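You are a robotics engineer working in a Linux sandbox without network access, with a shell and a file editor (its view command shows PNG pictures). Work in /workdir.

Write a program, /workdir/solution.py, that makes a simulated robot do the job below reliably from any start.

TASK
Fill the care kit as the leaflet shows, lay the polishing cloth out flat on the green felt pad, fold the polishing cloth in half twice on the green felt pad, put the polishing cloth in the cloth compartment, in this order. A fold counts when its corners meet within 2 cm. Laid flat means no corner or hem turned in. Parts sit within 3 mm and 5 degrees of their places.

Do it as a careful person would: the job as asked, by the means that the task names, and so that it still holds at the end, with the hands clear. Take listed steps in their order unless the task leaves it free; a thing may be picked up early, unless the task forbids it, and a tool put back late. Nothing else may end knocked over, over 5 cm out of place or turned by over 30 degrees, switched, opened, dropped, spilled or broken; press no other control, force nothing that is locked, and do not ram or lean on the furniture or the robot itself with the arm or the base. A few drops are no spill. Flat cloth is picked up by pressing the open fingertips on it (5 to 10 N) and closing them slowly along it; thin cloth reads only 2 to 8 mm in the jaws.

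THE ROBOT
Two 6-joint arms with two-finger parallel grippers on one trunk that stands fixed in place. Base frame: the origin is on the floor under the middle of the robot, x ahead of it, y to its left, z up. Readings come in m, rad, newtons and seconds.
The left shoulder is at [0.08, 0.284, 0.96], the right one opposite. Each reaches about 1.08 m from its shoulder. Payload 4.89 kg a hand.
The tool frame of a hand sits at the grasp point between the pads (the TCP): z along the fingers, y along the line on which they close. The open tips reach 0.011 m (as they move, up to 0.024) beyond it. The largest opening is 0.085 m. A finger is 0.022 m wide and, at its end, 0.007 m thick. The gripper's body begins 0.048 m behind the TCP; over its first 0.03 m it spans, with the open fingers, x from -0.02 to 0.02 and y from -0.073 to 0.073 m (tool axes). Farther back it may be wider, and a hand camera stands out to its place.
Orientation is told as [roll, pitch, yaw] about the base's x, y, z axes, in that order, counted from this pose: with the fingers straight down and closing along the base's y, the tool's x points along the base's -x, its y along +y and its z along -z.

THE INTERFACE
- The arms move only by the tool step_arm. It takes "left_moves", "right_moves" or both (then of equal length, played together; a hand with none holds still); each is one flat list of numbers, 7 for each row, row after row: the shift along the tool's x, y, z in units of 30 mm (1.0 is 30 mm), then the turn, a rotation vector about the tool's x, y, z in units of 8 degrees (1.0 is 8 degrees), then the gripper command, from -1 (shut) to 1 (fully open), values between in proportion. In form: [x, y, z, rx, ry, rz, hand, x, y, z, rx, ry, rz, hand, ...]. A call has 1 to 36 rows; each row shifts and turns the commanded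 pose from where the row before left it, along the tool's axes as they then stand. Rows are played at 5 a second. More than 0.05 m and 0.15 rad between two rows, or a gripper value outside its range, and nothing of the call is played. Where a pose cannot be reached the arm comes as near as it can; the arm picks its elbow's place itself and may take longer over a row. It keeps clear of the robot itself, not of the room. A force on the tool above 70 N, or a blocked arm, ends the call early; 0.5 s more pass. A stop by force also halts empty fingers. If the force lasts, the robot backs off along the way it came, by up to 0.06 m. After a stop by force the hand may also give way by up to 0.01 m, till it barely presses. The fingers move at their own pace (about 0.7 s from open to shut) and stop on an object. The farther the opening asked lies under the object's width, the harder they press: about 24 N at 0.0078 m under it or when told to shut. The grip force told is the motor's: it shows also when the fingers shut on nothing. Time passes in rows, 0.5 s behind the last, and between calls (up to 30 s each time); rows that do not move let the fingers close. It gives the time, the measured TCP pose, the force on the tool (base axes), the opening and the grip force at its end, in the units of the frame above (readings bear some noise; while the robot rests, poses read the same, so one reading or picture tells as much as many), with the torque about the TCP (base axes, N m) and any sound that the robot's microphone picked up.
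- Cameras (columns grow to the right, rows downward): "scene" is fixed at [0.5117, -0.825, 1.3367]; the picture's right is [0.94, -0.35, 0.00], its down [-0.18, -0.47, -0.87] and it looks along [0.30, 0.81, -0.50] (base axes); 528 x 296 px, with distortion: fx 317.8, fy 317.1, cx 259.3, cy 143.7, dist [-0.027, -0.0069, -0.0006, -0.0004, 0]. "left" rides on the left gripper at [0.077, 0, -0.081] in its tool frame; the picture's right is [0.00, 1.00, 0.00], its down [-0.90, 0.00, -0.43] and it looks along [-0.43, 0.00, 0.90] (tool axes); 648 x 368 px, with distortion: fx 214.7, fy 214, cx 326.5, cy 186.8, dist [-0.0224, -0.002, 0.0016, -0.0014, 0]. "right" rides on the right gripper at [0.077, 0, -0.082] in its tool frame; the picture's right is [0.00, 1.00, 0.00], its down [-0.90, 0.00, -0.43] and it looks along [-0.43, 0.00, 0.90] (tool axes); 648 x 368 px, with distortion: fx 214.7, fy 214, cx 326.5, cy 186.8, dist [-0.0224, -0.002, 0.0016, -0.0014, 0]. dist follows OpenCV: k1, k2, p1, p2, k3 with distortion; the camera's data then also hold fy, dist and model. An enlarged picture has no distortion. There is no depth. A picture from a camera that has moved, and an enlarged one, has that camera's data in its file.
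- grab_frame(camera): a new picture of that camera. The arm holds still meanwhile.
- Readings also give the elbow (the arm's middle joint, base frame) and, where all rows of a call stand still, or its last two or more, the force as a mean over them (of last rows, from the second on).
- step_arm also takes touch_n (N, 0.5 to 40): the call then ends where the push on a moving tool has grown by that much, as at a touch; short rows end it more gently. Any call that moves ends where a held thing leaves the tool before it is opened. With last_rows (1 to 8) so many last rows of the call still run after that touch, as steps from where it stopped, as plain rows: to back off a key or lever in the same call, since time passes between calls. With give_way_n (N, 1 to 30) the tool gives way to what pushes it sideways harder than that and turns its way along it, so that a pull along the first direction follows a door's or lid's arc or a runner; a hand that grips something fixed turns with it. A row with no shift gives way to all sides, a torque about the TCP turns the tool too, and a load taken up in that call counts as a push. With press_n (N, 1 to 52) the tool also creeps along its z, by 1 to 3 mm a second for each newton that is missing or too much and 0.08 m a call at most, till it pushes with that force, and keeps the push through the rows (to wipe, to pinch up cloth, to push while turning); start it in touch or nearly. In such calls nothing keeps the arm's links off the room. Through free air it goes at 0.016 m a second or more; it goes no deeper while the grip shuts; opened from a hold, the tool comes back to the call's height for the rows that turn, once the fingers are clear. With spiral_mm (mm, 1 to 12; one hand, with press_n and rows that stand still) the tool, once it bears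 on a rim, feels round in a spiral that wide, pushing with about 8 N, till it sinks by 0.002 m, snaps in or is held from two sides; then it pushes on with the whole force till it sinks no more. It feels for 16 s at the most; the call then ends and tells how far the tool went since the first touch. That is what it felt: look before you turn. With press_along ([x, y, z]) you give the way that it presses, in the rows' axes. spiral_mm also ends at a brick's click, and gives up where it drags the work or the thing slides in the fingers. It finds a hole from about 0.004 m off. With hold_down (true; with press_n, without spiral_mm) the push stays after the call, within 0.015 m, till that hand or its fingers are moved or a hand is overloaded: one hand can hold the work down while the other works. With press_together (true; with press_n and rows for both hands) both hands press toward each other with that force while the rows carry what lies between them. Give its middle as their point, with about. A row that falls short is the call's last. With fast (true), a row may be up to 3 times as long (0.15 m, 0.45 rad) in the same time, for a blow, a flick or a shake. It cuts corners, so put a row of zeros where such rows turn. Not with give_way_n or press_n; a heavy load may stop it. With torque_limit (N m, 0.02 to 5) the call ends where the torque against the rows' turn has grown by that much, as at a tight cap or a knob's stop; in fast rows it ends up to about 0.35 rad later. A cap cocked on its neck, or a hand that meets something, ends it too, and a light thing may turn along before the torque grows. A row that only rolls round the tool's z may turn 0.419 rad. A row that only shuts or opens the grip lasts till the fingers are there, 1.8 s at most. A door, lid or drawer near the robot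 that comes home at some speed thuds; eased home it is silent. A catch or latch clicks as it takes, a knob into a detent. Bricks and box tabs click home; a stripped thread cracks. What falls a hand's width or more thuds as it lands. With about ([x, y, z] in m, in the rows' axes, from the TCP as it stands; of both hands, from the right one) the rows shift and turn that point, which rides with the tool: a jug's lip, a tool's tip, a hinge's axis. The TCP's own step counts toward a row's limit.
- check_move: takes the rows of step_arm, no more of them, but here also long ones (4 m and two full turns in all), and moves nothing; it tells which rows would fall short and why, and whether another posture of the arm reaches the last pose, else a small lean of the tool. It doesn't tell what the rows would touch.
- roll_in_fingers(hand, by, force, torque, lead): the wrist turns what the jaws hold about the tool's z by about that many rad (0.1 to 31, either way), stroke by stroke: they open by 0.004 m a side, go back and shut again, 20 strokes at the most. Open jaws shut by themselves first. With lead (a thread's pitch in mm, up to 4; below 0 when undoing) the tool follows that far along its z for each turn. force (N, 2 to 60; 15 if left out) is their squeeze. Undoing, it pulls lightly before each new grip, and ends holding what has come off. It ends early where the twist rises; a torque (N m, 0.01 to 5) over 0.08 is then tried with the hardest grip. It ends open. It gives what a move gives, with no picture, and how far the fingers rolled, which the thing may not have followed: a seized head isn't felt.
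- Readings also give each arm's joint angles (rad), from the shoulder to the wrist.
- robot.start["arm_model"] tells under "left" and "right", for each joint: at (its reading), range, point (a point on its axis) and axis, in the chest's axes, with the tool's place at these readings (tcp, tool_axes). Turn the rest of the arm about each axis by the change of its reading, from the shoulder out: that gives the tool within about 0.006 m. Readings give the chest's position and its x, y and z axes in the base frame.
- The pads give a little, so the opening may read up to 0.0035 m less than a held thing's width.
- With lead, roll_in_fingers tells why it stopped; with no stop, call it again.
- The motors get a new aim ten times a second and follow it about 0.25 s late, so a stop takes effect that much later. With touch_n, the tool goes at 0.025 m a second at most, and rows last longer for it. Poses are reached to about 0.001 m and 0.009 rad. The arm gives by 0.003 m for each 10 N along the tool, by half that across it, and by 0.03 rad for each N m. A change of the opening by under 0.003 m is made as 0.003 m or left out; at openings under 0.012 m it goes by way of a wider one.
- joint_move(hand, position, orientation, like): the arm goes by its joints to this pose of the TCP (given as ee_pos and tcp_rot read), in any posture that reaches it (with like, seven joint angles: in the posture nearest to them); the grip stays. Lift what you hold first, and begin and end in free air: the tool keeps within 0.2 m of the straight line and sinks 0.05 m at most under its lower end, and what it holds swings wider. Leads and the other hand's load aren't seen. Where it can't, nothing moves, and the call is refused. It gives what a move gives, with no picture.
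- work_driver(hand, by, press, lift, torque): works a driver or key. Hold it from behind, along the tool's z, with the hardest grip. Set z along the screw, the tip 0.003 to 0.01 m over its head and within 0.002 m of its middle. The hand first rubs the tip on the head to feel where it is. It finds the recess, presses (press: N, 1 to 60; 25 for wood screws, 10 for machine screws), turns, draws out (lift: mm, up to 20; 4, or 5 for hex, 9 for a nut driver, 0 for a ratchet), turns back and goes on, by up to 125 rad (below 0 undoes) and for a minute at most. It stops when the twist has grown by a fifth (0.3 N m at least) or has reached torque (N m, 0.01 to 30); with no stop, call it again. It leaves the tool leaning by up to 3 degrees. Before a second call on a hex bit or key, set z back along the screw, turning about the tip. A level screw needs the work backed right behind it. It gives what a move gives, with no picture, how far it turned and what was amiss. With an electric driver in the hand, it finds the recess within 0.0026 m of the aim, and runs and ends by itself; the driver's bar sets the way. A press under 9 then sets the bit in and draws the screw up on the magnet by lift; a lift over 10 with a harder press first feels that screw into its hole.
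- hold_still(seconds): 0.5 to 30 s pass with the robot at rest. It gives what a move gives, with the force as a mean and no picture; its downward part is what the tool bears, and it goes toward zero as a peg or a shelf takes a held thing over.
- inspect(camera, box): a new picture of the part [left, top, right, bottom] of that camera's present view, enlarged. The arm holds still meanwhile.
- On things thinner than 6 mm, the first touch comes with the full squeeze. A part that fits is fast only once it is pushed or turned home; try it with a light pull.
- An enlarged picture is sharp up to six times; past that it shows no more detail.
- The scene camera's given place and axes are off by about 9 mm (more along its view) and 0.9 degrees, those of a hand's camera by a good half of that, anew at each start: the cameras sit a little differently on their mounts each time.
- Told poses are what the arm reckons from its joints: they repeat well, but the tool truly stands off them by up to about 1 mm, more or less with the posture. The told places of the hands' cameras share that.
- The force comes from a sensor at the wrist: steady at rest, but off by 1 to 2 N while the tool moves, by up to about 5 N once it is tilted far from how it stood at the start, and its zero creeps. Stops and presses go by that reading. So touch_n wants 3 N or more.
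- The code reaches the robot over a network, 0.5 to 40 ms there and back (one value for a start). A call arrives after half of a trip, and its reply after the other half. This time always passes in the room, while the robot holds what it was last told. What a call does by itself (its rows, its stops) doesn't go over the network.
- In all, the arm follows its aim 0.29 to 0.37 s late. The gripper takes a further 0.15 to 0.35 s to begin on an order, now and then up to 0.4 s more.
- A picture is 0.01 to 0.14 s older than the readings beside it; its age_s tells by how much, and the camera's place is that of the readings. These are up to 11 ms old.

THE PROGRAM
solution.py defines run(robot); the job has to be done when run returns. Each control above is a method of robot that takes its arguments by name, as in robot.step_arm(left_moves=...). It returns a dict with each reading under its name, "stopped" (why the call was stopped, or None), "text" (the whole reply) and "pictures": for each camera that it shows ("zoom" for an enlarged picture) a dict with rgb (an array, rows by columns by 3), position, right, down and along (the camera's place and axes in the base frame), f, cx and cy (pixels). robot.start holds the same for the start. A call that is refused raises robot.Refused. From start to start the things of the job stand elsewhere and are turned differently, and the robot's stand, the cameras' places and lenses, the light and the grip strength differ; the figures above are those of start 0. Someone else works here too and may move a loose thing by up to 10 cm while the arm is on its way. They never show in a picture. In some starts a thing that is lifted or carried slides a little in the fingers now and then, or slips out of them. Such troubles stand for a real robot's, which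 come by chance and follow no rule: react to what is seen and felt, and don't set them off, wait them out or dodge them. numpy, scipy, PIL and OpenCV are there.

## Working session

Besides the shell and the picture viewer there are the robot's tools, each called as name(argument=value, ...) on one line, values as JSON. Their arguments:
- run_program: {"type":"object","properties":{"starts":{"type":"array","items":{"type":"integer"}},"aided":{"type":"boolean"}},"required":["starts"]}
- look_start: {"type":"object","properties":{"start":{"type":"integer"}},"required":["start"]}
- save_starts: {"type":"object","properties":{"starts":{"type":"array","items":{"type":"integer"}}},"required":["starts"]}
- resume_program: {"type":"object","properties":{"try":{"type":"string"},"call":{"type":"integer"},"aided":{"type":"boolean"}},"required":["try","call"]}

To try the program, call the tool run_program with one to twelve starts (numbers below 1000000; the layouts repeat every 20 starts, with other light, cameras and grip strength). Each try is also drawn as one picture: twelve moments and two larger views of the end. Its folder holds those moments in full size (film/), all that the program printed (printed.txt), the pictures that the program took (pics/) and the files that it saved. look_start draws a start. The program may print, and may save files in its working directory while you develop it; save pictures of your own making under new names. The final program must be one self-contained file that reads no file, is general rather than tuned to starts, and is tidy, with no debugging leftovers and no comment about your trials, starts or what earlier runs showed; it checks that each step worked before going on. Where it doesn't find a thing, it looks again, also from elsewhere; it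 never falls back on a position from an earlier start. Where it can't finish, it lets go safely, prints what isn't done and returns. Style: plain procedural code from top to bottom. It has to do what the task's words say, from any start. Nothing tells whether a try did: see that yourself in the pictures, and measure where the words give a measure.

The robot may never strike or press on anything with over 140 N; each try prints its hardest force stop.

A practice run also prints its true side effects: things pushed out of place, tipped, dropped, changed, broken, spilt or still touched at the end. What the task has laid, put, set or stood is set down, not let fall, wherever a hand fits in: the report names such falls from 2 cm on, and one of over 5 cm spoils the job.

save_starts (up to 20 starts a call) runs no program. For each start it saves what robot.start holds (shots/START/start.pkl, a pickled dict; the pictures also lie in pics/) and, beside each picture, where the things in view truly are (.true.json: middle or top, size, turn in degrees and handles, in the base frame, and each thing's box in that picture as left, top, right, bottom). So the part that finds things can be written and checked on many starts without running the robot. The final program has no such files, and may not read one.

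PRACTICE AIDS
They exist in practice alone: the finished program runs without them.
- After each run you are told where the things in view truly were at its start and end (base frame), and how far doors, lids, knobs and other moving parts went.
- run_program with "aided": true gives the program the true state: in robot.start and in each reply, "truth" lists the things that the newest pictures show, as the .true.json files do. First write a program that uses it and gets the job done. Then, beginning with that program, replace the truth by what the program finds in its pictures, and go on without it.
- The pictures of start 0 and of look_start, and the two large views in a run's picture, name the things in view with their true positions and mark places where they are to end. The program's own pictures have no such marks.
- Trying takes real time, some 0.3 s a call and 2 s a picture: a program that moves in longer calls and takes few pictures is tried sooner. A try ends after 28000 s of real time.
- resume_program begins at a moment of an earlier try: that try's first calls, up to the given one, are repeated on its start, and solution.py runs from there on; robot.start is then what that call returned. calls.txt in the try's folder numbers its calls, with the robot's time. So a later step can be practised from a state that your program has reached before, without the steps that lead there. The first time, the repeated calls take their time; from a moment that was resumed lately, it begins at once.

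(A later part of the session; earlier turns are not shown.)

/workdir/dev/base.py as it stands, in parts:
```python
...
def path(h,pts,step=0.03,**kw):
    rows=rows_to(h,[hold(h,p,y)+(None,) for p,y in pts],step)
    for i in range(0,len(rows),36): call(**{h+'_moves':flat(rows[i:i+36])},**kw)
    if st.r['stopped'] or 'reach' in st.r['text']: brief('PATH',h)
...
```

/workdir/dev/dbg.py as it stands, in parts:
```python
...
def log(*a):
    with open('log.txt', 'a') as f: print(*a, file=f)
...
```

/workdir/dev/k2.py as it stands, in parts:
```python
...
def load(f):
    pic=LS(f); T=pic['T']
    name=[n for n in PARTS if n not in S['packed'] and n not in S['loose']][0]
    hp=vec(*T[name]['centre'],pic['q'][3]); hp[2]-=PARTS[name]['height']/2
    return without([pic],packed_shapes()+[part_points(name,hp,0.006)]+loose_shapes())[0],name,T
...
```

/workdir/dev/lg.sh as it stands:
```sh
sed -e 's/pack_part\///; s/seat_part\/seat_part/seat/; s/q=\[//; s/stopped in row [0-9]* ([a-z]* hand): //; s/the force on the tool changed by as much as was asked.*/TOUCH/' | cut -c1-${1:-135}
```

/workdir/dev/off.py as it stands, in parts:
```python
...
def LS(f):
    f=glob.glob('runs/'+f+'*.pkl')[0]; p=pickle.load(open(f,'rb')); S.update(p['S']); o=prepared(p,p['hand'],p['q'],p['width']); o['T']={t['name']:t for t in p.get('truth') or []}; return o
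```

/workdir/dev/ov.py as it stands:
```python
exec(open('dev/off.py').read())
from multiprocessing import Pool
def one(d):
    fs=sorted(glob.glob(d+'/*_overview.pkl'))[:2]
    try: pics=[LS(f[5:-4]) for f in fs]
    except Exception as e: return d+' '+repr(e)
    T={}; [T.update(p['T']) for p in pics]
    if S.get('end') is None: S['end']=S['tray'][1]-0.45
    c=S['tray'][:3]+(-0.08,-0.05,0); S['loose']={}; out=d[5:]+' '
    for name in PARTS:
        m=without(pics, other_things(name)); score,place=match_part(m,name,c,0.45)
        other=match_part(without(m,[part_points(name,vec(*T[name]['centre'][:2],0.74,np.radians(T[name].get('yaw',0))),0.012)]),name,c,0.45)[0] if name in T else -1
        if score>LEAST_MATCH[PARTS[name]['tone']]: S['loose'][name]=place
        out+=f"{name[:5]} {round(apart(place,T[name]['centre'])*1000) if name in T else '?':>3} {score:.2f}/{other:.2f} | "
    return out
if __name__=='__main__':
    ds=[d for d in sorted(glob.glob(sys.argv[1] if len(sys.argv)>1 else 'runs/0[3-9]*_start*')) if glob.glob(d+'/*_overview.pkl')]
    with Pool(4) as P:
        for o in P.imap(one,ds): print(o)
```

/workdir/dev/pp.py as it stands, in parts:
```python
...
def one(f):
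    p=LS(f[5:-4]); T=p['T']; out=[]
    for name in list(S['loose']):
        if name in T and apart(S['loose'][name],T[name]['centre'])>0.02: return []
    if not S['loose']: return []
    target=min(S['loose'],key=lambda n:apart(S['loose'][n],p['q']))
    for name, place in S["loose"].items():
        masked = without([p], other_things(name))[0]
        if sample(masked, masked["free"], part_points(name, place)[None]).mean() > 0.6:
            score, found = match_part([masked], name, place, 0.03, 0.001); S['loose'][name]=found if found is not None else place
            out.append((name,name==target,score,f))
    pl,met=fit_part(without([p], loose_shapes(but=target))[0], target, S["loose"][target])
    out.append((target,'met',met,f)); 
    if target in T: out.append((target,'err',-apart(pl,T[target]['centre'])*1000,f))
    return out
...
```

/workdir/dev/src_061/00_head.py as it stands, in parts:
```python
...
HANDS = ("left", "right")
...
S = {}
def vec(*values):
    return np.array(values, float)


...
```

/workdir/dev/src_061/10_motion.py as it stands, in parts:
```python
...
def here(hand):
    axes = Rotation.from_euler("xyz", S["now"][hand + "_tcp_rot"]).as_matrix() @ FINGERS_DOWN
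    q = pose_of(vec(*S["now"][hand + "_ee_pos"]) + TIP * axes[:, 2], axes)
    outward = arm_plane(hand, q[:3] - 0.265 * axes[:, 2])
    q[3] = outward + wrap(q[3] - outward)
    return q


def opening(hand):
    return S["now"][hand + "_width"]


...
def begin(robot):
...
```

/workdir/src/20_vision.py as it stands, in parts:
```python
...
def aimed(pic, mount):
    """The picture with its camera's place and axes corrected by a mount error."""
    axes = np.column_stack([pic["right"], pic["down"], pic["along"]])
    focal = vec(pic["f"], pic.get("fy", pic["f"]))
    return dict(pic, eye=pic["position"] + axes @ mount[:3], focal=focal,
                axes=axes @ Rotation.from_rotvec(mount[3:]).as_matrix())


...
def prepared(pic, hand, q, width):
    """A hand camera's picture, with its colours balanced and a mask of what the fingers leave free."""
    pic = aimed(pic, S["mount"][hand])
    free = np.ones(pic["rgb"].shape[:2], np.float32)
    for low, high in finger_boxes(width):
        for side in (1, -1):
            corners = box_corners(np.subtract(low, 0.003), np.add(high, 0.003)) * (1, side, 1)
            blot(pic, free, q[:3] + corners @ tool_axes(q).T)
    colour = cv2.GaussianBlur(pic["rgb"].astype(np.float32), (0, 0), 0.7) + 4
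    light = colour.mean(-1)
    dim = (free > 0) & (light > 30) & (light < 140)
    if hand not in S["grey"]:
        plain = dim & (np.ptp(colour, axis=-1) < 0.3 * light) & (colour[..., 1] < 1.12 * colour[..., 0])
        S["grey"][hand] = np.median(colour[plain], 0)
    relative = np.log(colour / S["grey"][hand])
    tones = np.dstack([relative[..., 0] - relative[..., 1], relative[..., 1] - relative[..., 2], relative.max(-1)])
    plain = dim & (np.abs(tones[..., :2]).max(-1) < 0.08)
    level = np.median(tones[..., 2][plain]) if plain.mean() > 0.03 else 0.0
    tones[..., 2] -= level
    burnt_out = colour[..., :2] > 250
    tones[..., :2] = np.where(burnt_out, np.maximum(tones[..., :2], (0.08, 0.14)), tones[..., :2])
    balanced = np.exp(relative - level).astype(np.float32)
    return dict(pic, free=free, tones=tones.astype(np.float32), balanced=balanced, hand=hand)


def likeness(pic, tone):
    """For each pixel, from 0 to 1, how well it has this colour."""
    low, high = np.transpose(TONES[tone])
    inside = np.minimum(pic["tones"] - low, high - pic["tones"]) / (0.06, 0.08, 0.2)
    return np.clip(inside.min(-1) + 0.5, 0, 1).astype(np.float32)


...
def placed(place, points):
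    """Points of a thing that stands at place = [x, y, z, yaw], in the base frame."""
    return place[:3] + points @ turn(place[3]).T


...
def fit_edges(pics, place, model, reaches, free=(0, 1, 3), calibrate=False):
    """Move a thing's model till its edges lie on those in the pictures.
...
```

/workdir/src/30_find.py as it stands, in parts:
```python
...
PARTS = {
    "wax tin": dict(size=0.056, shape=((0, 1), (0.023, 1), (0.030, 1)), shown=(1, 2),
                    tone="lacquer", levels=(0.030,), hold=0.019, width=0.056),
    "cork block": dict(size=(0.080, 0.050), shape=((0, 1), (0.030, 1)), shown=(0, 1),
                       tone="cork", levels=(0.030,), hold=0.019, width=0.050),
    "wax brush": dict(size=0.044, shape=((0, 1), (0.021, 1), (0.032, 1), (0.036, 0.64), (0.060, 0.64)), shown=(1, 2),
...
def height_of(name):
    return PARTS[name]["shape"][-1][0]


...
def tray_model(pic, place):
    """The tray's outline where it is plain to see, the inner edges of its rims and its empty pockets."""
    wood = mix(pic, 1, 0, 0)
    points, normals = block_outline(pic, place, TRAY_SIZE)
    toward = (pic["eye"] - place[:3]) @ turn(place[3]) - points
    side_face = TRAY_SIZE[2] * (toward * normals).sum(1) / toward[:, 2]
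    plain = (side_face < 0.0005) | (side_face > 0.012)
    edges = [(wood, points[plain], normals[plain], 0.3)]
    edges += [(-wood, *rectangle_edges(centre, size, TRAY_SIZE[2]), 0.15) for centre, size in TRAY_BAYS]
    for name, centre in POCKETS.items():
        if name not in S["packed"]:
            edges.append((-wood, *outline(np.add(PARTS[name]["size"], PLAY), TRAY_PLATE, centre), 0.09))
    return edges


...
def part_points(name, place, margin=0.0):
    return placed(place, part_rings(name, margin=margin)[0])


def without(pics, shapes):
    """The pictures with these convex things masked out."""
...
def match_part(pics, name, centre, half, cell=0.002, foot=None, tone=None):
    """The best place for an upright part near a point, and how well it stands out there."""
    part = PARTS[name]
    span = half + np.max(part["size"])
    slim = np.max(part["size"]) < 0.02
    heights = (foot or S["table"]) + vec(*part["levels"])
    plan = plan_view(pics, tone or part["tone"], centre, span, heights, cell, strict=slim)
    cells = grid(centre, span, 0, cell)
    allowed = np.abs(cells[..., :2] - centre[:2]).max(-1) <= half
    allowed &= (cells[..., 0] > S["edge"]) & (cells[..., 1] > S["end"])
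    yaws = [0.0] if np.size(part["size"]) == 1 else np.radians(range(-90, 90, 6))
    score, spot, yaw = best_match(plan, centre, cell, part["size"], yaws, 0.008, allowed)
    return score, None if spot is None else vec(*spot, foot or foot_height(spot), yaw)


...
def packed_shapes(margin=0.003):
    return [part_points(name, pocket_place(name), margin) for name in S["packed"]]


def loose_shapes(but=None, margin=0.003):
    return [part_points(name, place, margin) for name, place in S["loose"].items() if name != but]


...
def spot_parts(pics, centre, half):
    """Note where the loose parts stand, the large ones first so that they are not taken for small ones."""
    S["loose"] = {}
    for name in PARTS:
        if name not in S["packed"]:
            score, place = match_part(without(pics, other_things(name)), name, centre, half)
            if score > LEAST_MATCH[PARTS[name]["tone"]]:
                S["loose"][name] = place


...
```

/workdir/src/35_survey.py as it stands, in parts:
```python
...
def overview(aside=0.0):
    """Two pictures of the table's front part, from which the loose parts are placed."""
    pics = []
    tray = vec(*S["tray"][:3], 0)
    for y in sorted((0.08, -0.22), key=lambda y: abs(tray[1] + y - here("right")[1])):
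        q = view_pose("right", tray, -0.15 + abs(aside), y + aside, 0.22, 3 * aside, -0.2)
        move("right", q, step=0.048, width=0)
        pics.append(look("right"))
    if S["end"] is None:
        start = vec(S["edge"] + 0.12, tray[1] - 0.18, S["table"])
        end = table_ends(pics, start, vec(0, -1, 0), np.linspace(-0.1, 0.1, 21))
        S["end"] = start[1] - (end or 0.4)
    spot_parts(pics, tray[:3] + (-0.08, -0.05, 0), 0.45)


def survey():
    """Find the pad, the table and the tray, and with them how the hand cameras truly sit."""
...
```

View /workdir/v/a.png

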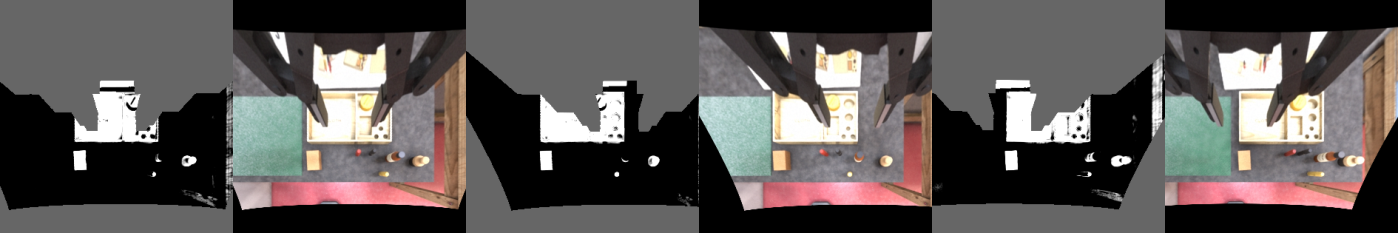

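save_starts(starts=[200,201,202,203,204,205,206,207,208,209,210,211,212,213,214,215,216,217,218,219])

```text
shots/200: start.pkl, pics/000_scene.true.json, pics/000_right.true.json, pics/000_left.true.json
shots/201: start.pkl, pics/000_scene.true.json, pics/000_right.true.json, pics/000_left.true.json
shots/202: start.pkl, pics/000_scene.true.json, pics/000_right.true.json, pics/000_left.true.json
shots/203: start.pkl, pics/000_scene.true.json, pics/000_right.true.json, pics/000_left.true.json
shots/204: start.pkl, pics/000_scene.true.json, pics/000_right.true.json, pics/000_left.true.json
shots/205: start.pkl, pics/000_scene.true.json, pics/000_right.true.json, pics/000_left.true.json
shots/206: start.pkl, pics/000_scene.true.json, pics/000_right.true.json, pics/000_left.true.json
shots/207: start.pkl, pics/000_scene.true.json, pics/000_right.true.json, pics/000_left.true.json
shots/208: start.pkl, pics/000_scene.true.json, pics/000_right.true.json, pics/000_left.true.json
shots/209: start.pkl, pics/000_scene.true.json, pics/000_right.true.json, pics/000_left.true.json
shots/210: start.pkl, pics/000_scene.true.json, pics/000_right.true.json, pics/000_left.true.json
shots/211: start.pkl, pics/000_scene.true.json, pics/000_right.true.json, pics/000_left.true.json
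shots/212: start.pkl, pics/000_scene.true.json, pics/000_right.true.json, pics/000_left.true.json
shots/213: start.pkl, pics/000_scene.true.json, pics/000_right.true.json, pics/000_left.true.json
shots/214: start.pkl, pics/000_scene.true.json, pics/000_right.true.json, pics/000_left.true.json
shots/215: start.pkl, pics/000_scene.true.json, pics/000_right.true.json, pics/000_left.true.json
shots/216: start.pkl, pics/000_scene.true.json, pics/000_right.true.json, pics/000_left.true.json
shots/217: start.pkl, pics/000_scene.true.json, pics/000_right.true.json, pics/000_left.true.json
shots/218: start.pkl, pics/000_scene.true.json, pics/000_right.true.json, pics/000_left.true.json
shots/219: start.pkl, pics/000_scene.true.json, pics/000_right.true.json, pics/000_left.true.json
```

save_starts(starts=[220,221,222,223,224,225,226,227,228,229,230,231,232,233,234,235,236,237,238,239])

```text
shots/220: start.pkl, pics/000_scene.true.json, pics/000_right.true.json, pics/000_left.true.json
shots/221: start.pkl, pics/000_scene.true.json, pics/000_right.true.json, pics/000_left.true.json
shots/222: start.pkl, pics/000_scene.true.json, pics/000_right.true.json, pics/000_left.true.json
shots/223: start.pkl, pics/000_scene.true.json, pics/000_right.true.json, pics/000_left.true.json
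shots/224: start.pkl, pics/000_scene.true.json, pics/000_right.true.json, pics/000_left.true.json
shots/225: start.pkl, pics/000_scene.true.json, pics/000_right.true.json, pics/000_left.true.json
shots/226: start.pkl, pics/000_scene.true.json, pics/000_right.true.json, pics/000_left.true.json
shots/227: start.pkl, pics/000_scene.true.json, pics/000_right.true.json, pics/000_left.true.json
shots/228: start.pkl, pics/000_scene.true.json, pics/000_right.true.json, pics/000_left.true.json
shots/229: start.pkl, pics/000_scene.true.json, pics/000_right.true.json, pics/000_left.true.json
shots/230: start.pkl, pics/000_scene.true.json, pics/000_right.true.json, pics/000_left.true.json
shots/231: start.pkl, pics/000_scene.true.json, pics/000_right.true.json, pics/000_left.true.json
shots/232: start.pkl, pics/000_scene.true.json, pics/000_right.true.json, pics/000_left.true.json
shots/233: start.pkl, pics/000_scene.true.json, pics/000_right.true.json, pics/000_left.true.json
shots/234: start.pkl, pics/000_scene.true.json, pics/000_right.true.json, pics/000_left.true.json
shots/235: start.pkl, pics/000_scene.true.json, pics/000_right.true.json, pics/000_left.true.json
shots/236: start.pkl, pics/000_scene.true.json, pics/000_right.true.json, pics/000_left.true.json
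shots/237: start.pkl, pics/000_scene.true.json, pics/000_right.true.json, pics/000_left.true.json
shots/238: start.pkl, pics/000_scene.true.json, pics/000_right.true.json, pics/000_left.true.json
shots/239: start.pkl, pics/000_scene.true.json, pics/000_right.true.json, pics/000_left.true.json
```

```bash
cd /workdir; python3 - <<'E'
exec(open('dev/off.py').read())
class R: pass
G={}
for s in sorted(os.listdir('shots'),key=int):
    r=R(); r.start=pickle.load(open(f'shots/{s}/start.pkl','rb')); begin(r)
    for h in HANDS:
        pic=aimed(r.start['pictures'][h],np.zeros(6)); p=prepared(r.start['pictures'][h],h,here(h),opening(h))
        G[s,h]=S['grey'][h]
for h in HANDS:
    v=sorted((round(float(g.mean())),k[0]) for k,g in G.items() if k[1]==h); print(h,v[:6],v[-8:])
a=np.array(list(G.values())); print(np.percentile(np.log(a[:,0]/a[:,1]),[0,50,100]),np.percentile(np.log(a[:,1]/a[:,2]),[0,50,100]))
for d in sorted(glob.glob('runs/085*')):
    s=pickle.load(open(d+'/survey.state','rb')); print(d[5:],{h:g.round().tolist() for h,g in s['grey'].items()})
E
```

```text
left [(75, '234'), (75, '3'), (76, '207'), (78, '219'), (80, '13'), (81, '236')] [(100, '216'), (100, '5'), (101, '6'), (102, '224'), (102, '8'), (103, '218'), (109, '221'), (115, '9')]
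right [(78, '209'), (79, '228'), (79, '5'), (80, '210'), (84, '222'), (85, '10')] [(107, '221'), (108, '0'), (109, '216'), (113, '9'), (119, '201'), (120, '238'), (121, '6'), (122, '1')]
[-0.0882 -0.0099  0.0663] [-0.0757 -0.0325  0.0536]
085_start120 {'left': [105.0, 109.0, 110.0], 'right': [87.0, 89.0, 91.0]}
085_start121 {'left': [97.0, 99.0, 102.0], 'right': [91.0, 94.0, 99.0]}
085_start122 {'left': [83.0, 88.0, 91.0], 'right': [91.0, 90.0, 91.0]}
085_start123 {'left': [85.0, 88.0, 90.0], 'right': [98.0, 101.0, 103.0]}
085_start127 {'left': [105.0, 105.0, 101.0], 'right': [105.0, 106.0, 106.0]}
085_start128 {'left': [75.0, 75.0, 78.0], 'right': [84.0, 87.0, 92.0]}
085_start130 {'left': [78.0, 80.0, 81.0], 'right': [93.0, 93.0, 92.0]}
085_start133 {'left': [80.0, 81.0, 84.0], 'right': [89.0, 96.0, 101.0]}
085_start134 {'left': [80.0, 86.0, 95.0], 'right': [104.0, 108.0, 116.0]}
085_start135 {'left': [84.0, 79.0, 77.0], 'right': [116.0, 112.0, 116.0]}
085_start136 {'left': [76.0, 80.0, 83.0], 'right': [91.0, 95.0, 100.0]}
085_start139 {'left': [109.0, 103.0, 103.0], 'right': [101.0, 100.0, 105.0]}
```

```bash
cd /workdir; cat >> dev/off.py <<'E'
def LG(f,G=None):
    f=f if f.endswith('.pkl') else glob.glob('runs/'+f+'*.pkl')[0]; p=pickle.load(open(f,'rb')); S.update(p['S']); h=p['hand']
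    if G and h in S['grey']:
        k=G/S['grey'][h].mean(); S['grey']=dict(S['grey']); S['grey'][h]=S['grey'][h]*k; p['rgb']=np.clip(p['rgb']*k,0,255).astype(np.uint8)
    o=prepared(p,h,p['q'],p['width']); o['T']={t['name']:t for t in p.get('truth') or []}; return o
E
cat > dev/tr.py <<'E'
exec(open('dev/off.py').read())
from multiprocessing import Pool
_mix=mix
def one(a):
    f,G,m=a; global mix
    mix=lambda pic,*c: _mix(pic,*m) if c==(1,0,0) else _mix(pic,*c)
    p=LG(f,G); t=p['T'].get('care kit tray')
    if not t or S.get('tray') is None: return None
    hid=packed_shapes()+loose_shapes()+[part_points(n,vec(*p['T'][n]['centre'][:2],p['T'][n]['centre'][2]-height_of(n)/2,np.radians(p['T'][n]['yaw'])),0.006) for n in PARTS if n in p['T'] and n not in S['packed'] and n not in S['loose']]
    pl,met=fit_edges(without([p],hid),vec(*t['centre'][:2],S['table'],np.radians(t['yaw']+90))+(0.002,-0.002,0,0.005),tray_model,(0.008,0.004,0.002))
    pk=placed(pl,vec(0,-0.1,0))[:2]
    return met,*((pl[:2]-t['centre'][:2])*1000),pl[3]*1000
if __name__=='__main__':
    for kind in ('sight_tray','pack_part','look_down'):
        fs=[f for f in sorted(glob.glob(f'runs/085*/*_{kind}.pkl'))]
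        if kind=='pack_part': fs=fs[::3]
        if kind=='sight_tray': fs=[f for f in fs if int(os.path.basename(f)[:3])>9]
        if kind=='look_down': fs=[f for f in fs if pickle.load(open(f,'rb'))['hand']=='right'][::2]
        for G in (None,128):
            for m in eval(sys.argv[1]):
                with Pool(2) as P: R=np.array([r for r in P.map(one,[(f,G,m) for f in fs]) if r])
                print(kind,G,m,len(R),'met',np.percentile(R[:,0],[0,10,50]).round(2),'bias',R[:,1:].mean(0).round(1),'sd',R[:,1:].std(0).round(1))
E
time python3 dev/tr.py '[(1,0,0),(0.4,0.3,0.3),(0.1,0.4,0.6),(0,0,1.1)]'
```

```text
sight_tray None (1, 0, 0) 14 met [0.45 0.57 0.88] bias [  0.1  -1.4 -12.6] sd [0.9 1.1 8.6]
sight_tray None (0.4, 0.3, 0.3) 14 met [0.59 0.67 0.9 ] bias [  0.2  -1.3 -12.6] sd [0.6 1.1 8. ]
sight_tray None (0.1, 0.4, 0.6) 14 met [0.68 0.75 0.92] bias [  0.1  -1.3 -12.2] sd [0.4 1.1 8.3]
sight_tray None (0, 0, 1.1) 14 met [0.76 0.79 0.93] bias [  0.1  -1.3 -12.2] sd [0.3 1.1 8.4]
sight_tray 128 (1, 0, 0) 14 met [0.3  0.45 0.74] bias [  0.5  -1.2 -13.7] sd [1.1 1.4 8. ]
sight_tray 128 (0.4, 0.3, 0.3) 14 met [0.43 0.56 0.79] bias [  0.4  -1.3 -13.7] sd [1.  1.3 8.5]
sight_tray 128 (0.1, 0.4, 0.6) 14 met [0.51 0.61 0.84] bias [  0.4  -1.3 -13.4] sd [0.8 1.3 8.1]
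sight_tray 128 (0, 0, 1.1) 14 met [0.57 0.7  0.88] bias [  0.2  -1.2 -12.9] sd [0.6 1.3 8.5]
pack_part None (1, 0, 0) 25 met [0.78 0.85 0.94] bias [ 0.4 -0.1 -3. ] sd [0.6 1.  4.7]
pack_part None (0.4, 0.3, 0.3) 25 met [0.78 0.85 0.96] bias [ 0.4 -0.1 -3. ] sd [0.6 1.  4.7]
pack_part None (0.1, 0.4, 0.6) 25 met [0.78 0.85 0.95] bias [ 0.4 -0.1 -3. ] sd [0.6 1.  4.7]
pack_part None (0, 0, 1.1) 25 met [0.8  0.85 0.95] bias [ 0.4 -0.1 -3. ] sd [0.6 1.  4.7]
pack_part 128 (1, 0, 0) 25 met [0.51 0.58 0.87] bias [ 0.5 -0.2 -3.7] sd [0.6 1.  4.9]
pack_part 128 (0.4, 0.3, 0.3) 25 met [0.57 0.7  0.91] bias [ 0.5 -0.2 -3.4] sd [0.6 1.  4.8]
pack_part 128 (0.1, 0.4, 0.6) 25 met [0.68 0.77 0.93] bias [ 0.5 -0.2 -3.2] sd [0.6 1.  4.8]
pack_part 128 (0, 0, 1.1) 25 met [0.75 0.83 0.94] bias [ 0.4 -0.1 -3.1] sd [0.6 1.  4.7]
look_down None (1, 0, 0) 13 met [0.82 0.95 0.98] bias [ 0.3  0.5 -3.4] sd [0.4 0.8 5. ]
look_down None (0.4, 0.3, 0.3) 13 met [0.82 0.95 0.98] bias [ 0.3  0.6 -3.4] sd [0.4 0.8 5. ]
look_down None (0.1, 0.4, 0.6) 13 met [0.82 0.95 0.98] bias [ 0.3  0.6 -3.4] sd [0.4 0.8 5. ]
look_down None (0, 0, 1.1) 13 met [0.82 0.95 0.98] bias [ 0.3  0.6 -3.4] sd [0.4 0.8 5. ]
look_down 128 (1, 0, 0) 13 met [0.57 0.8  0.96] bias [ 0.4  0.6 -3.4] sd [0.4 0.8 5.2]
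look_down 128 (0.4, 0.3, 0.3) 13 met [0.82 0.87 0.97] bias [ 0.3  0.5 -3.3] sd [0.4 0.9 5.2]
look_down 128 (0.1, 0.4, 0.6) 13 met [0.82 0.95 0.97] bias [ 0.3  0.5 -3.3] sd [0.4 0.8 5.2]
look_down 128 (0, 0, 1.1) 13 met [0.82 0.95 0.98] bias [ 0.3  0.5 -3.4] sd [0.4 0.8 5. ]
real	0m23.939s
user	0m39.422s
sys	0m4.310s
```

```bash
cd /workdir; python3 - <<'E'
p='src/20_vision.py'; s=open(p).read()
s=s.replace('''    balanced = np.exp(relative - level).astype(np.float32)
    return dict(pic, free=free, tones=tones.astype(np.float32), balanced=balanced, hand=hand)''','''    lost_red = (burnt_out[..., :1] & ~burnt_out[..., 1:]) * np.float32((0.15, 0, 0))
    balanced = np.exp(relative - level).astype(np.float32)
    return dict(pic, free=free, tones=tones.astype(np.float32), lost_red=lost_red, balanced=balanced, hand=hand)''')
s=s.replace('np.minimum(pic["tones"] - low, high - pic["tones"])','np.minimum(pic["tones"] + pic["lost_red"] - low, high - pic["tones"])')
open(p,'w').write(s)
p='src/30_find.py'; s=open(p).read()
s=s.replace('wood = mix(pic, 1, 0, 0)','wood = mix(pic, 0, 0, 1.1)')
s=s.replace('''    for name in PARTS:
        if name not in S["packed"]:
            score, place''','''    for name in sorted(PARTS, key=lambda name: -np.max(PARTS[name]["size"])):
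        if name not in S["packed"]:
            score, place''')
s=s.replace('''allowed &= (cells[..., 0] > S["edge"]) & (cells[..., 1] > S["end"])''','''allowed &= (cells[..., 0] > S["edge"]) & (cells[..., 0] < S["tray"][0] + 0.15) & (cells[..., 1] > S["end"])''')
open(p,'w').write(s)
p='dev/ov.py'; s=open(p).read()
s=s.replace("LS(f[5:-4])","LG(f,int(sys.argv[2]) if len(sys.argv)>2 else None)").replace("for name in PARTS:",'for name in sorted(PARTS, key=lambda name: -np.max(PARTS[name]["size"])):').replace("Pool(4)","Pool(2)")
open(p,'w').write(s)
p='dev/pp.py'; s=open(p).read()
s=s.replace("LS(f[5:-4])","LG(f,int(sys.argv[2]) if len(sys.argv)>2 else None)")
open(p,'w').write(s)
E
python3 dev/ov.py 'runs/0[78]*' 128 | cut -c10-; python3 dev/pp.py 'runs/0[78]*/*pick_part.pkl' 128
```

```text
101 cork    3 0.46/0.17 | wax t   2 0.51/0.24 | wax b   2 0.52/0.08 | oil b   1 0.47/0.24 | red w   0 0.63/0.22 | yello   3 0.36/0.00 | black   3 0.17/0.03 | 
102 cork    5 0.69/0.22 | wax t   2 0.70/0.11 | wax b   4 0.55/0.15 | oil b   5 0.54/0.32 | red w   4 0.67/0.16 | yello   2 0.28/0.00 | black   0 0.26/0.05 | 
104 cork  652 0.29/0.29 | wax t   5 0.29/0.19 | wax b 222 0.33/0.33 | oil b   0 0.50/0.32 | red w   1 0.68/0.16 | yello   2 0.48/0.07 | black 278 0.27/0.27 | 
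105 cork    2 0.45/0.27 | wax t   2 0.50/0.18 | wax b   1 0.63/0.18 | oil b   0 0.49/0.31 | red w   3 0.68/0.20 | yello   1 0.24/0.00 | black   5 0.42/0.03 | 
106 cork    2 0.78/0.22 | wax t   2 0.46/0.15 | wax b   2 0.54/0.12 | oil b   1 0.52/0.31 | red w   2 0.60/0.25 | yello   2 0.41/0.00 | black   7 0.43/0.13 | 
109 cork    3 0.83/0.27 | wax t   2 0.46/0.23 | wax b   3 0.46/0.22 | oil b   2 0.54/0.37 | red w   0 0.50/0.15 | yello   2 0.59/0.00 | black   3 0.33/0.06 | 
111 cork    3 0.41/0.22 | wax t   7 0.27/0.16 | wax b   0 0.41/0.41 | oil b   2 0.39/0.22 | red w   0 0.70/0.16 | yello   3 0.53/0.09 | black   1 0.43/0.12 | 
112 cork    3 0.48/0.23 | wax t   1 0.46/0.09 | wax b   2 0.67/0.17 | oil b   2 0.54/0.31 | red w   1 0.68/0.21 | yello   3 0.45/0.00 | black   4 0.38/0.05 | 
120 cork    0 0.88/0.21 | wax t   5 0.45/0.18 | wax b   1 0.55/0.14 | oil b   2 0.51/0.31 | red w   1 0.70/0.15 | yello   0 0.56/0.00 | black   4 0.50/0.26 | 
121 cork    5 0.32/0.19 | wax t   2 0.46/0.23 | wax b   1 0.44/0.38 | oil b   2 0.49/0.24 | red w   1 0.62/0.18 | yello   3 0.34/0.00 | black   2 0.21/0.04 | 
122 cork    3 0.89/0.29 | wax t   2 0.63/0.10 | wax b   2 0.56/0.12 | oil b   3 0.53/0.31 | red w   0 0.68/0.19 | yello   2 0.28/0.00 | black   2 0.25/0.01 | 
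123 cork    3 0.49/0.12 | wax t   2 0.45/0.19 | wax b   4 0.38/0.06 | oil b   2 0.51/0.18 | red w   2 0.57/0.12 | yello   7 0.58/0.00 | black   2 0.13/0.02 | 
127 cork    3 0.86/0.17 | wax t   1 0.46/0.12 | wax b   2 0.57/0.12 | oil b   4 0.67/0.24 | red w   2 0.66/0.18 | yello   3 0.55/0.00 | black   4 0.53/0.23 | 
128 cork    4 0.87/0.20 | wax t   2 0.46/0.14 | wax b   3 0.53/0.08 | oil b   2 0.49/0.24 | red w   2 0.64/0.15 | yello   3 0.57/0.00 | black   6 0.36/0.17 | 
130 cork    1 0.68/0.29 | wax t   4 0.40/0.13 | wax b   4 0.41/0.17 | oil b   1 0.40/0.32 | red w   1 0.61/0.23 | yello   1 0.50/0.00 | black   3 0.31/0.04 | 
133 cork    1 0.87/0.16 | wax t   3 0.47/0.13 | wax b   1 0.57/0.06 | oil b   2 0.47/0.19 | red w   1 0.72/0.16 | yello   4 0.61/0.00 | black   1 0.31/0.09 | 
134 cork    6 0.47/0.11 | wax t   3 0.74/0.17 | wax b   7 0.45/0.12 | oil b   3 0.65/0.21 | red w   3 0.41/0.15 | yello   3 0.55/0.00 | black   4 0.38/0.17 | 
135 cork    3 0.49/0.27 | wax t   4 0.38/0.19 | wax b   4 0.45/0.14 | oil b   3 0.40/0.28 | red w   1 0.66/0.15 | yello   4 0.52/0.00 | black  31 0.31/0.10 | 
136 cork    2 0.86/0.21 | wax t   2 0.51/0.09 | wax b   4 0.56/0.13 | oil b   2 0.45/0.26 | red w   2 0.63/0.19 | yello   3 0.53/0.00 | black   4 0.33/0.23 | 
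139 cork    4 0.88/0.19 | wax t   1 0.46/0.22 | wax b   1 0.58/0.10 | oil b   2 0.50/0.26 | red w   2 0.60/0.21 | yello   3 0.60/0.00 | black 199 0.25/0.25 | 
wax tin True 21 [0.77, 0.84, 0.86, 0.89, 0.89] med 0.93 085_start135/011
wax tin met 21 [0.73, 0.75, 0.76, 0.78, 0.78] med 0.86 085_start121/011
wax tin err 21 [-2.74, -1.81, -1.68, -1.65, -1.57] med -1.16 078_start109/024
cork block True 19 [0.86, 0.92, 0.93, 0.93, 0.93] med 0.95 078_start105/013
cork block False 18 [0.19, 0.28, 0.38, 0.54, 0.56] med 0.91 085_start120/011
cork block met 19 [0.68, 0.75, 0.76, 0.79, 0.84] med 0.86 085_start136/013
cork block err 19 [-3.13, -2.24, -1.61, -1.61, -1.27] med -0.94 085_start136/013
wax brush True 19 [0.3, 0.45, 0.45, 0.53, 0.53] med 0.64 078_start104/023
wax brush False 14 [0.4, 0.4, 0.48, 0.52, 0.53] med 0.56 078_start104/011
wax brush met 19 [0.36, 0.78, 0.79, 0.82, 0.82] med 0.83 085_start128/015
wax brush err 19 [-8.07, -1.78, -1.63, -1.47, -1.24] med -1.03 085_start128/015
oil bottle True 20 [0.51, 0.52, 0.52, 0.53, 0.53] med 0.54 078_start102/017
oil bottle False 20 [0.33, 0.47, 0.48, 0.48, 0.48] med 0.6 085_start133/015
oil bottle met 20 [0.83, 0.84, 0.84, 0.85, 0.85] med 0.87 078_start106/017
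oil bottle err 20 [-2.24, -1.61, -1.41, -1.31, -1.23] med -1.06 085_start133/017
red wax stick True 18 [0.56, 0.57, 0.57, 0.58, 0.58] med 0.6 078_start109/032
red wax stick False 42 [0.48, 0.48, 0.51, 0.52, 0.52] med 0.57 085_start130/019
red wax stick met 18 [1.0, 1.0, 1.0, 1.0, 1.0] med 1.0 078_start101/019
red wax stick err 18 [-2.08, -1.81, -1.64, -1.51, -1.32] med -0.99 085_start139/028
yellow wax stick True 18 [0.59, 0.59, 0.6, 0.6, 0.6] med 0.61 085_start136/021
yellow wax stick False 41 [0.42, 0.44, 0.49, 0.53, 0.53] med 0.58 085_start136/019
yellow wax stick met 18 [0.93, 0.94, 0.95, 0.95, 0.95] med 0.96 085_start130/025
yellow wax stick err 18 [-2.22, -2.19, -1.73, -1.53, -1.45] med -1.15 085_start139/030
black wax stick True 18 [0.45, 0.46, 0.47, 0.48, 0.49] med 0.57 085_start121/031
black wax stick False 55 [0.12, 0.18, 0.27, 0.32, 0.34] med 0.55 085_start130/021
black wax stick met 19 [0.73, 0.8, 0.82, 0.82, 0.82] med 0.93 085_start128/023
black wax stick err 19 [-1.98, -1.45, -1.35, -1.25, -1.24] med -1.02 085_start120/023
```

```bash
cd /workdir; sed -i 's/for y in sorted((0.08, -0.22), key/for y in sorted((0.08, -0.08, -0.24), key/; s/"""Two pictures of the table.s front part/"""Three pictures of the table'"'"'s front part/' src/35_survey.py; sed -n '/fit wax brush/,$p' runs/085_start134/log.txt | dev/lg.sh 200 | head -75
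```

```text
   fit wax brush [0.7138, -0.3768, 0.739, 0.0] 0.9 err [0.8, 0.2] [0.713, -0.377, 0.77]
#54 t=77.5 pick_part r 0.7137, -0.3773, 0.8107, 0.007, -0.002, -0.0] F=[0.1, 0.2, 0.4] w=0.048  
#55 t=79.5 pick_part r 0.7138, -0.3769, 0.7792, -0.002, -0.002, 0.0] F=[0.0, 0.1, 0.7] w=0.048  
#56 t=81.2 pick_part/set_grip r 0.7139, -0.3768, 0.7794, -0.002, -0.002, 0.0] F=[-0.4, -0.2, 0.8] w=0.0284  
#57 t=82.5 carry_part r 0.714, -0.376, 0.8269, -0.002, -0.002, 0.0] F=[-0.2, -0.3, -0.9] w=0.0284  
#58 t=84.8 carry_part r 0.9222, -0.4059, 0.8284, -0.011, -0.0001, -0.005] F=[-0.1, 0.5, -0.3] w=0.0284  
#59 PIC 016_pack_part right
   tray True [0.864, -0.268, 0.739, -0.0106] [('wax brush', [0.921, -0.406, 0.819], -84.0), ('care kit tray', [0.862, -0.269, 0.757], -90.0)]
   held wax brush [-1.2, -0.1, 1.0] -84.0
#60 t=85.7 seat_part/lower_onto r 0.923, -0.4033, 0.8096, -0.011, 0.003, 0.001] F=[-0.3, 0.4, -0.1] w=0.0284  
#61 t=88.5 seat_part/lower_onto r 0.9229, -0.4038, 0.7855, -0.011, 0.003, 0.001] F=[0.8, -0.1, 0.5] w=0.0284 TOUCH
#62 t=90.0 set_grip r 0.9228, -0.4038, 0.7855, -0.011, -0.0041, -0.005] F=[0.4, 0.1, -0.3] w=0.0328  
#63 t=91.1 find_and_pack/rise r 0.9221, -0.4043, 0.8563, -0.01, -0.004, 0.0] F=[0.4, 0.9, -0.3] w=0.0328  
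   plan {'turn': 0.0, 'along': 0.0, 'width': 0.034, 'lean': 0.0, 'end': 0.0, 'start': 0.0, 'open': 0.054, 'room': 0.011}
#64 t=93.0 pick_part r 0.7637, -0.48, 0.8569, 0.0, 0.004, 0.003] F=[0.3, -0.2, -0.2] w=0.0536  
#65 PIC 017_pick_part right
   fit oil bottle [0.77, -0.4814, 0.739, 0.0] 0.86 err [1.0, 0.6] [0.769, -0.482, 0.786]
#66 t=94.0 pick_part r 0.7708, -0.4813, 0.8416, -0.0, -0.001, 0.002] F=[0.4, 0.7, 0.1] w=0.0536  
#67 t=97.3 pick_part r 0.7694, -0.4819, 0.7775, 0.0, -0.002, -0.007] F=[0.4, 0.0, -0.5] w=0.0536  
#68 t=99.0 pick_part/set_grip r 0.7694, -0.4819, 0.7777, 0.0, -0.002, -0.007] F=[-0.1, -0.3, -0.2] w=0.034  
#69 t=100.3 carry_part r 0.7697, -0.4823, 0.8198, 0.0, -0.002, -0.007] F=[-0.4, 0.9, -1.8] w=0.0336  
#70 t=102.0 carry_part r 0.8668, -0.4108, 0.8223, -0.011, 0.0015, -0.042] F=[0.8, -16.5, 2.4] w=0.032  
#71 PIC 018_pack_part right
   tray False [0.864, -0.268, 0.739, -0.0106] [('oil bottle', [0.865, -0.414, 0.806], -103.0), ('care kit tray', [0.877, -0.233, 0.757], -91.0)]
#72 t=104.0 sight_tray r 0.7136, -0.267, 0.9828, 0.0029, -0.0992, 0.0416] F=[-0.1, 0.0, -1.0] w=0.0216  
#73 PIC 019_sight_tray right
   ! sight_tray [0.8779, -0.235, 0.739, -0.021]
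#74 t=105.2 carry_part r 0.7134, -0.267, 0.9828, 0.0029, -0.0992, 0.0416] F=[-0.1, -0.2, -0.9] w=0.0216  
#75 t=107.7 carry_part r 0.8808, -0.3678, 0.8329, -0.023, 0.0023, 0.014] F=[1.1, 5.6, 23.0] w=0.0216  
#76 t=110.0 set_grip r 0.882, -0.3686, 0.8332, -0.023, 0.0043, 0.0139] F=[0.1, 0.6, -0.2] w=0.0388  
#77 t=110.9 find_and_pack/rise r 0.8785, -0.3696, 0.8429, -0.023, -0.0028, 0.0091] F=[1.1, 0.8, -0.6] w=0.0388  
#78 t=112.8 find_and_pack/sight_tray r 0.7275, -0.2342, 0.9789, 0.0013, -0.098, -0.0071] F=[-0.3, 0.6, -0.4] w=0.0388  
#79 PIC 020_sight_tray right
   ! sight_tray [0.8782, -0.235, 0.739, -0.023]
#80 t=114.8 find_and_pack/overview r 0.728, -0.1549, 0.9588, 0.0031, -0.204, -0.0016] F=[-0.5, 0.3, -0.8] w=0.0  
#81 PIC 021_overview right
#82 t=117.0 find_and_pack/overview r 0.7272, -0.4557, 0.9585, 0.003, -0.204, -0.0006] F=[-0.5, 0.7, -0.4] w=0.0  
#83 PIC 022_overview right
   spot {'red wax stick': 3, 'yellow wax stick': 2, 'black wax stick': 4}
#84 t=119.6 find_and_pack/sight_tray r 0.7295, -0.2347, 0.9796, -0.0029, -0.096, -0.0027] F=[0.1, 0.0, -0.5] w=0.0  
#85 PIC 023_sight_tray right
   ! sight_tray [0.8781, -0.2343, 0.739, -0.023]
#86 t=121.4 find_and_pack/overview r 0.789, -0.0948, 0.9596, 0.1791, -0.1999, 0.0039] F=[-0.4, -0.3, -0.5] w=0.0  
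#87 PIC 024_overview right
#88 t=123.5 find_and_pack/overview r 0.7872, -0.3946, 0.9592, 0.1773, -0.2004, 0.0012] F=[-0.8, 0.4, -0.8] w=0.0  
#89 PIC 025_overview right
   spot {'oil bottle': 23, 'red wax stick': 3, 'yellow wax stick': 3, 'black wax stick': 3}
   plan {'turn': 0.0, 'along': 0.0, 'width': 0.034, 'lean': 0.0, 'end': 0.349, 'start': 0.698, 'open': 0.054, 'room': 0.008}
#90 t=126.7 pick_part r 0.9167, -0.3933, 0.8565, 0.702, 0.0035, -0.001] F=[0.7, 1.2, -0.7] w=0.0544  
#91 PIC 026_pick_part right
   fit oil bottle [0.9183, -0.3967, 0.739, 0.0] 0.25 err [14.3, -21.7] [0.904, -0.375, 0.791]
#92 t=128.7 find_and_pack/sight_tray r 0.7287, -0.2344, 0.9795, -0.0019, -0.101, -0.0018] F=[0.4, -0.1, -0.6] w=0.054  
#93 PIC 027_sight_tray right
   ! sight_tray [0.878, -0.2348, 0.739, -0.0232]
#94 t=130.8 find_and_pack/overview r 0.788, -0.2151, 0.9594, -0.1794, -0.2059, 0.0023] F=[-1.2, -0.3, -0.1] w=0.0  
#95 PIC 028_overview right
#96 t=132.9 find_and_pack/overview r 0.787, -0.5141, 0.9591, -0.1796, -0.1981, 0.0008] F=[-0.8, -0.2, 0.0] w=0.0  
#97 PIC 029_overview right
   spot {'red wax stick': 1, 'yellow wax stick': 2, 'black wax stick': 2}
#98 t=135.7 find_and_pack/sight_tray r 0.7289, -0.2345, 0.9788, -0.0029, -0.096, -0.0027] F=[-0.4, 0.2, 1.5] w=0.0  
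#99 PIC 030_sight_tray right
   ! sight_tray [0.8784, -0.2344, 0.739, -0.0225]
#100 t=137.1 find_and_pack/overview r 0.728, -0.1547, 0.959, -0.0002, -0.203, 0.002] F=[-0.6, -0.7, 0.6] w=0.0  
#101 PIC 031_overview right
#102 t=140.2 find_and_pack/overview r 0.7289, -0.4538, 0.9588, -0.0004, -0.203, 0.004] F=[-0.5, 0.7, -0.7] w=0.0  
#103 PIC 032_overview right
   spot {'red wax stick': 4, 'yellow wax stick': 3, 'black wax stick': 4}
#104 t=142.2 leave/park l 0.5938, 0.4752, 0.9892, -0.005, -0.005, 0.002] F=[-0.2, -0.3, -0.8] w=0.0  
#105 t=145.0 leave/park r 0.5938, -0.3857, 0.9886, -0.002, 0.003, -0.002] F=[0.1, 0.9, -0.2] w=0.0  
```

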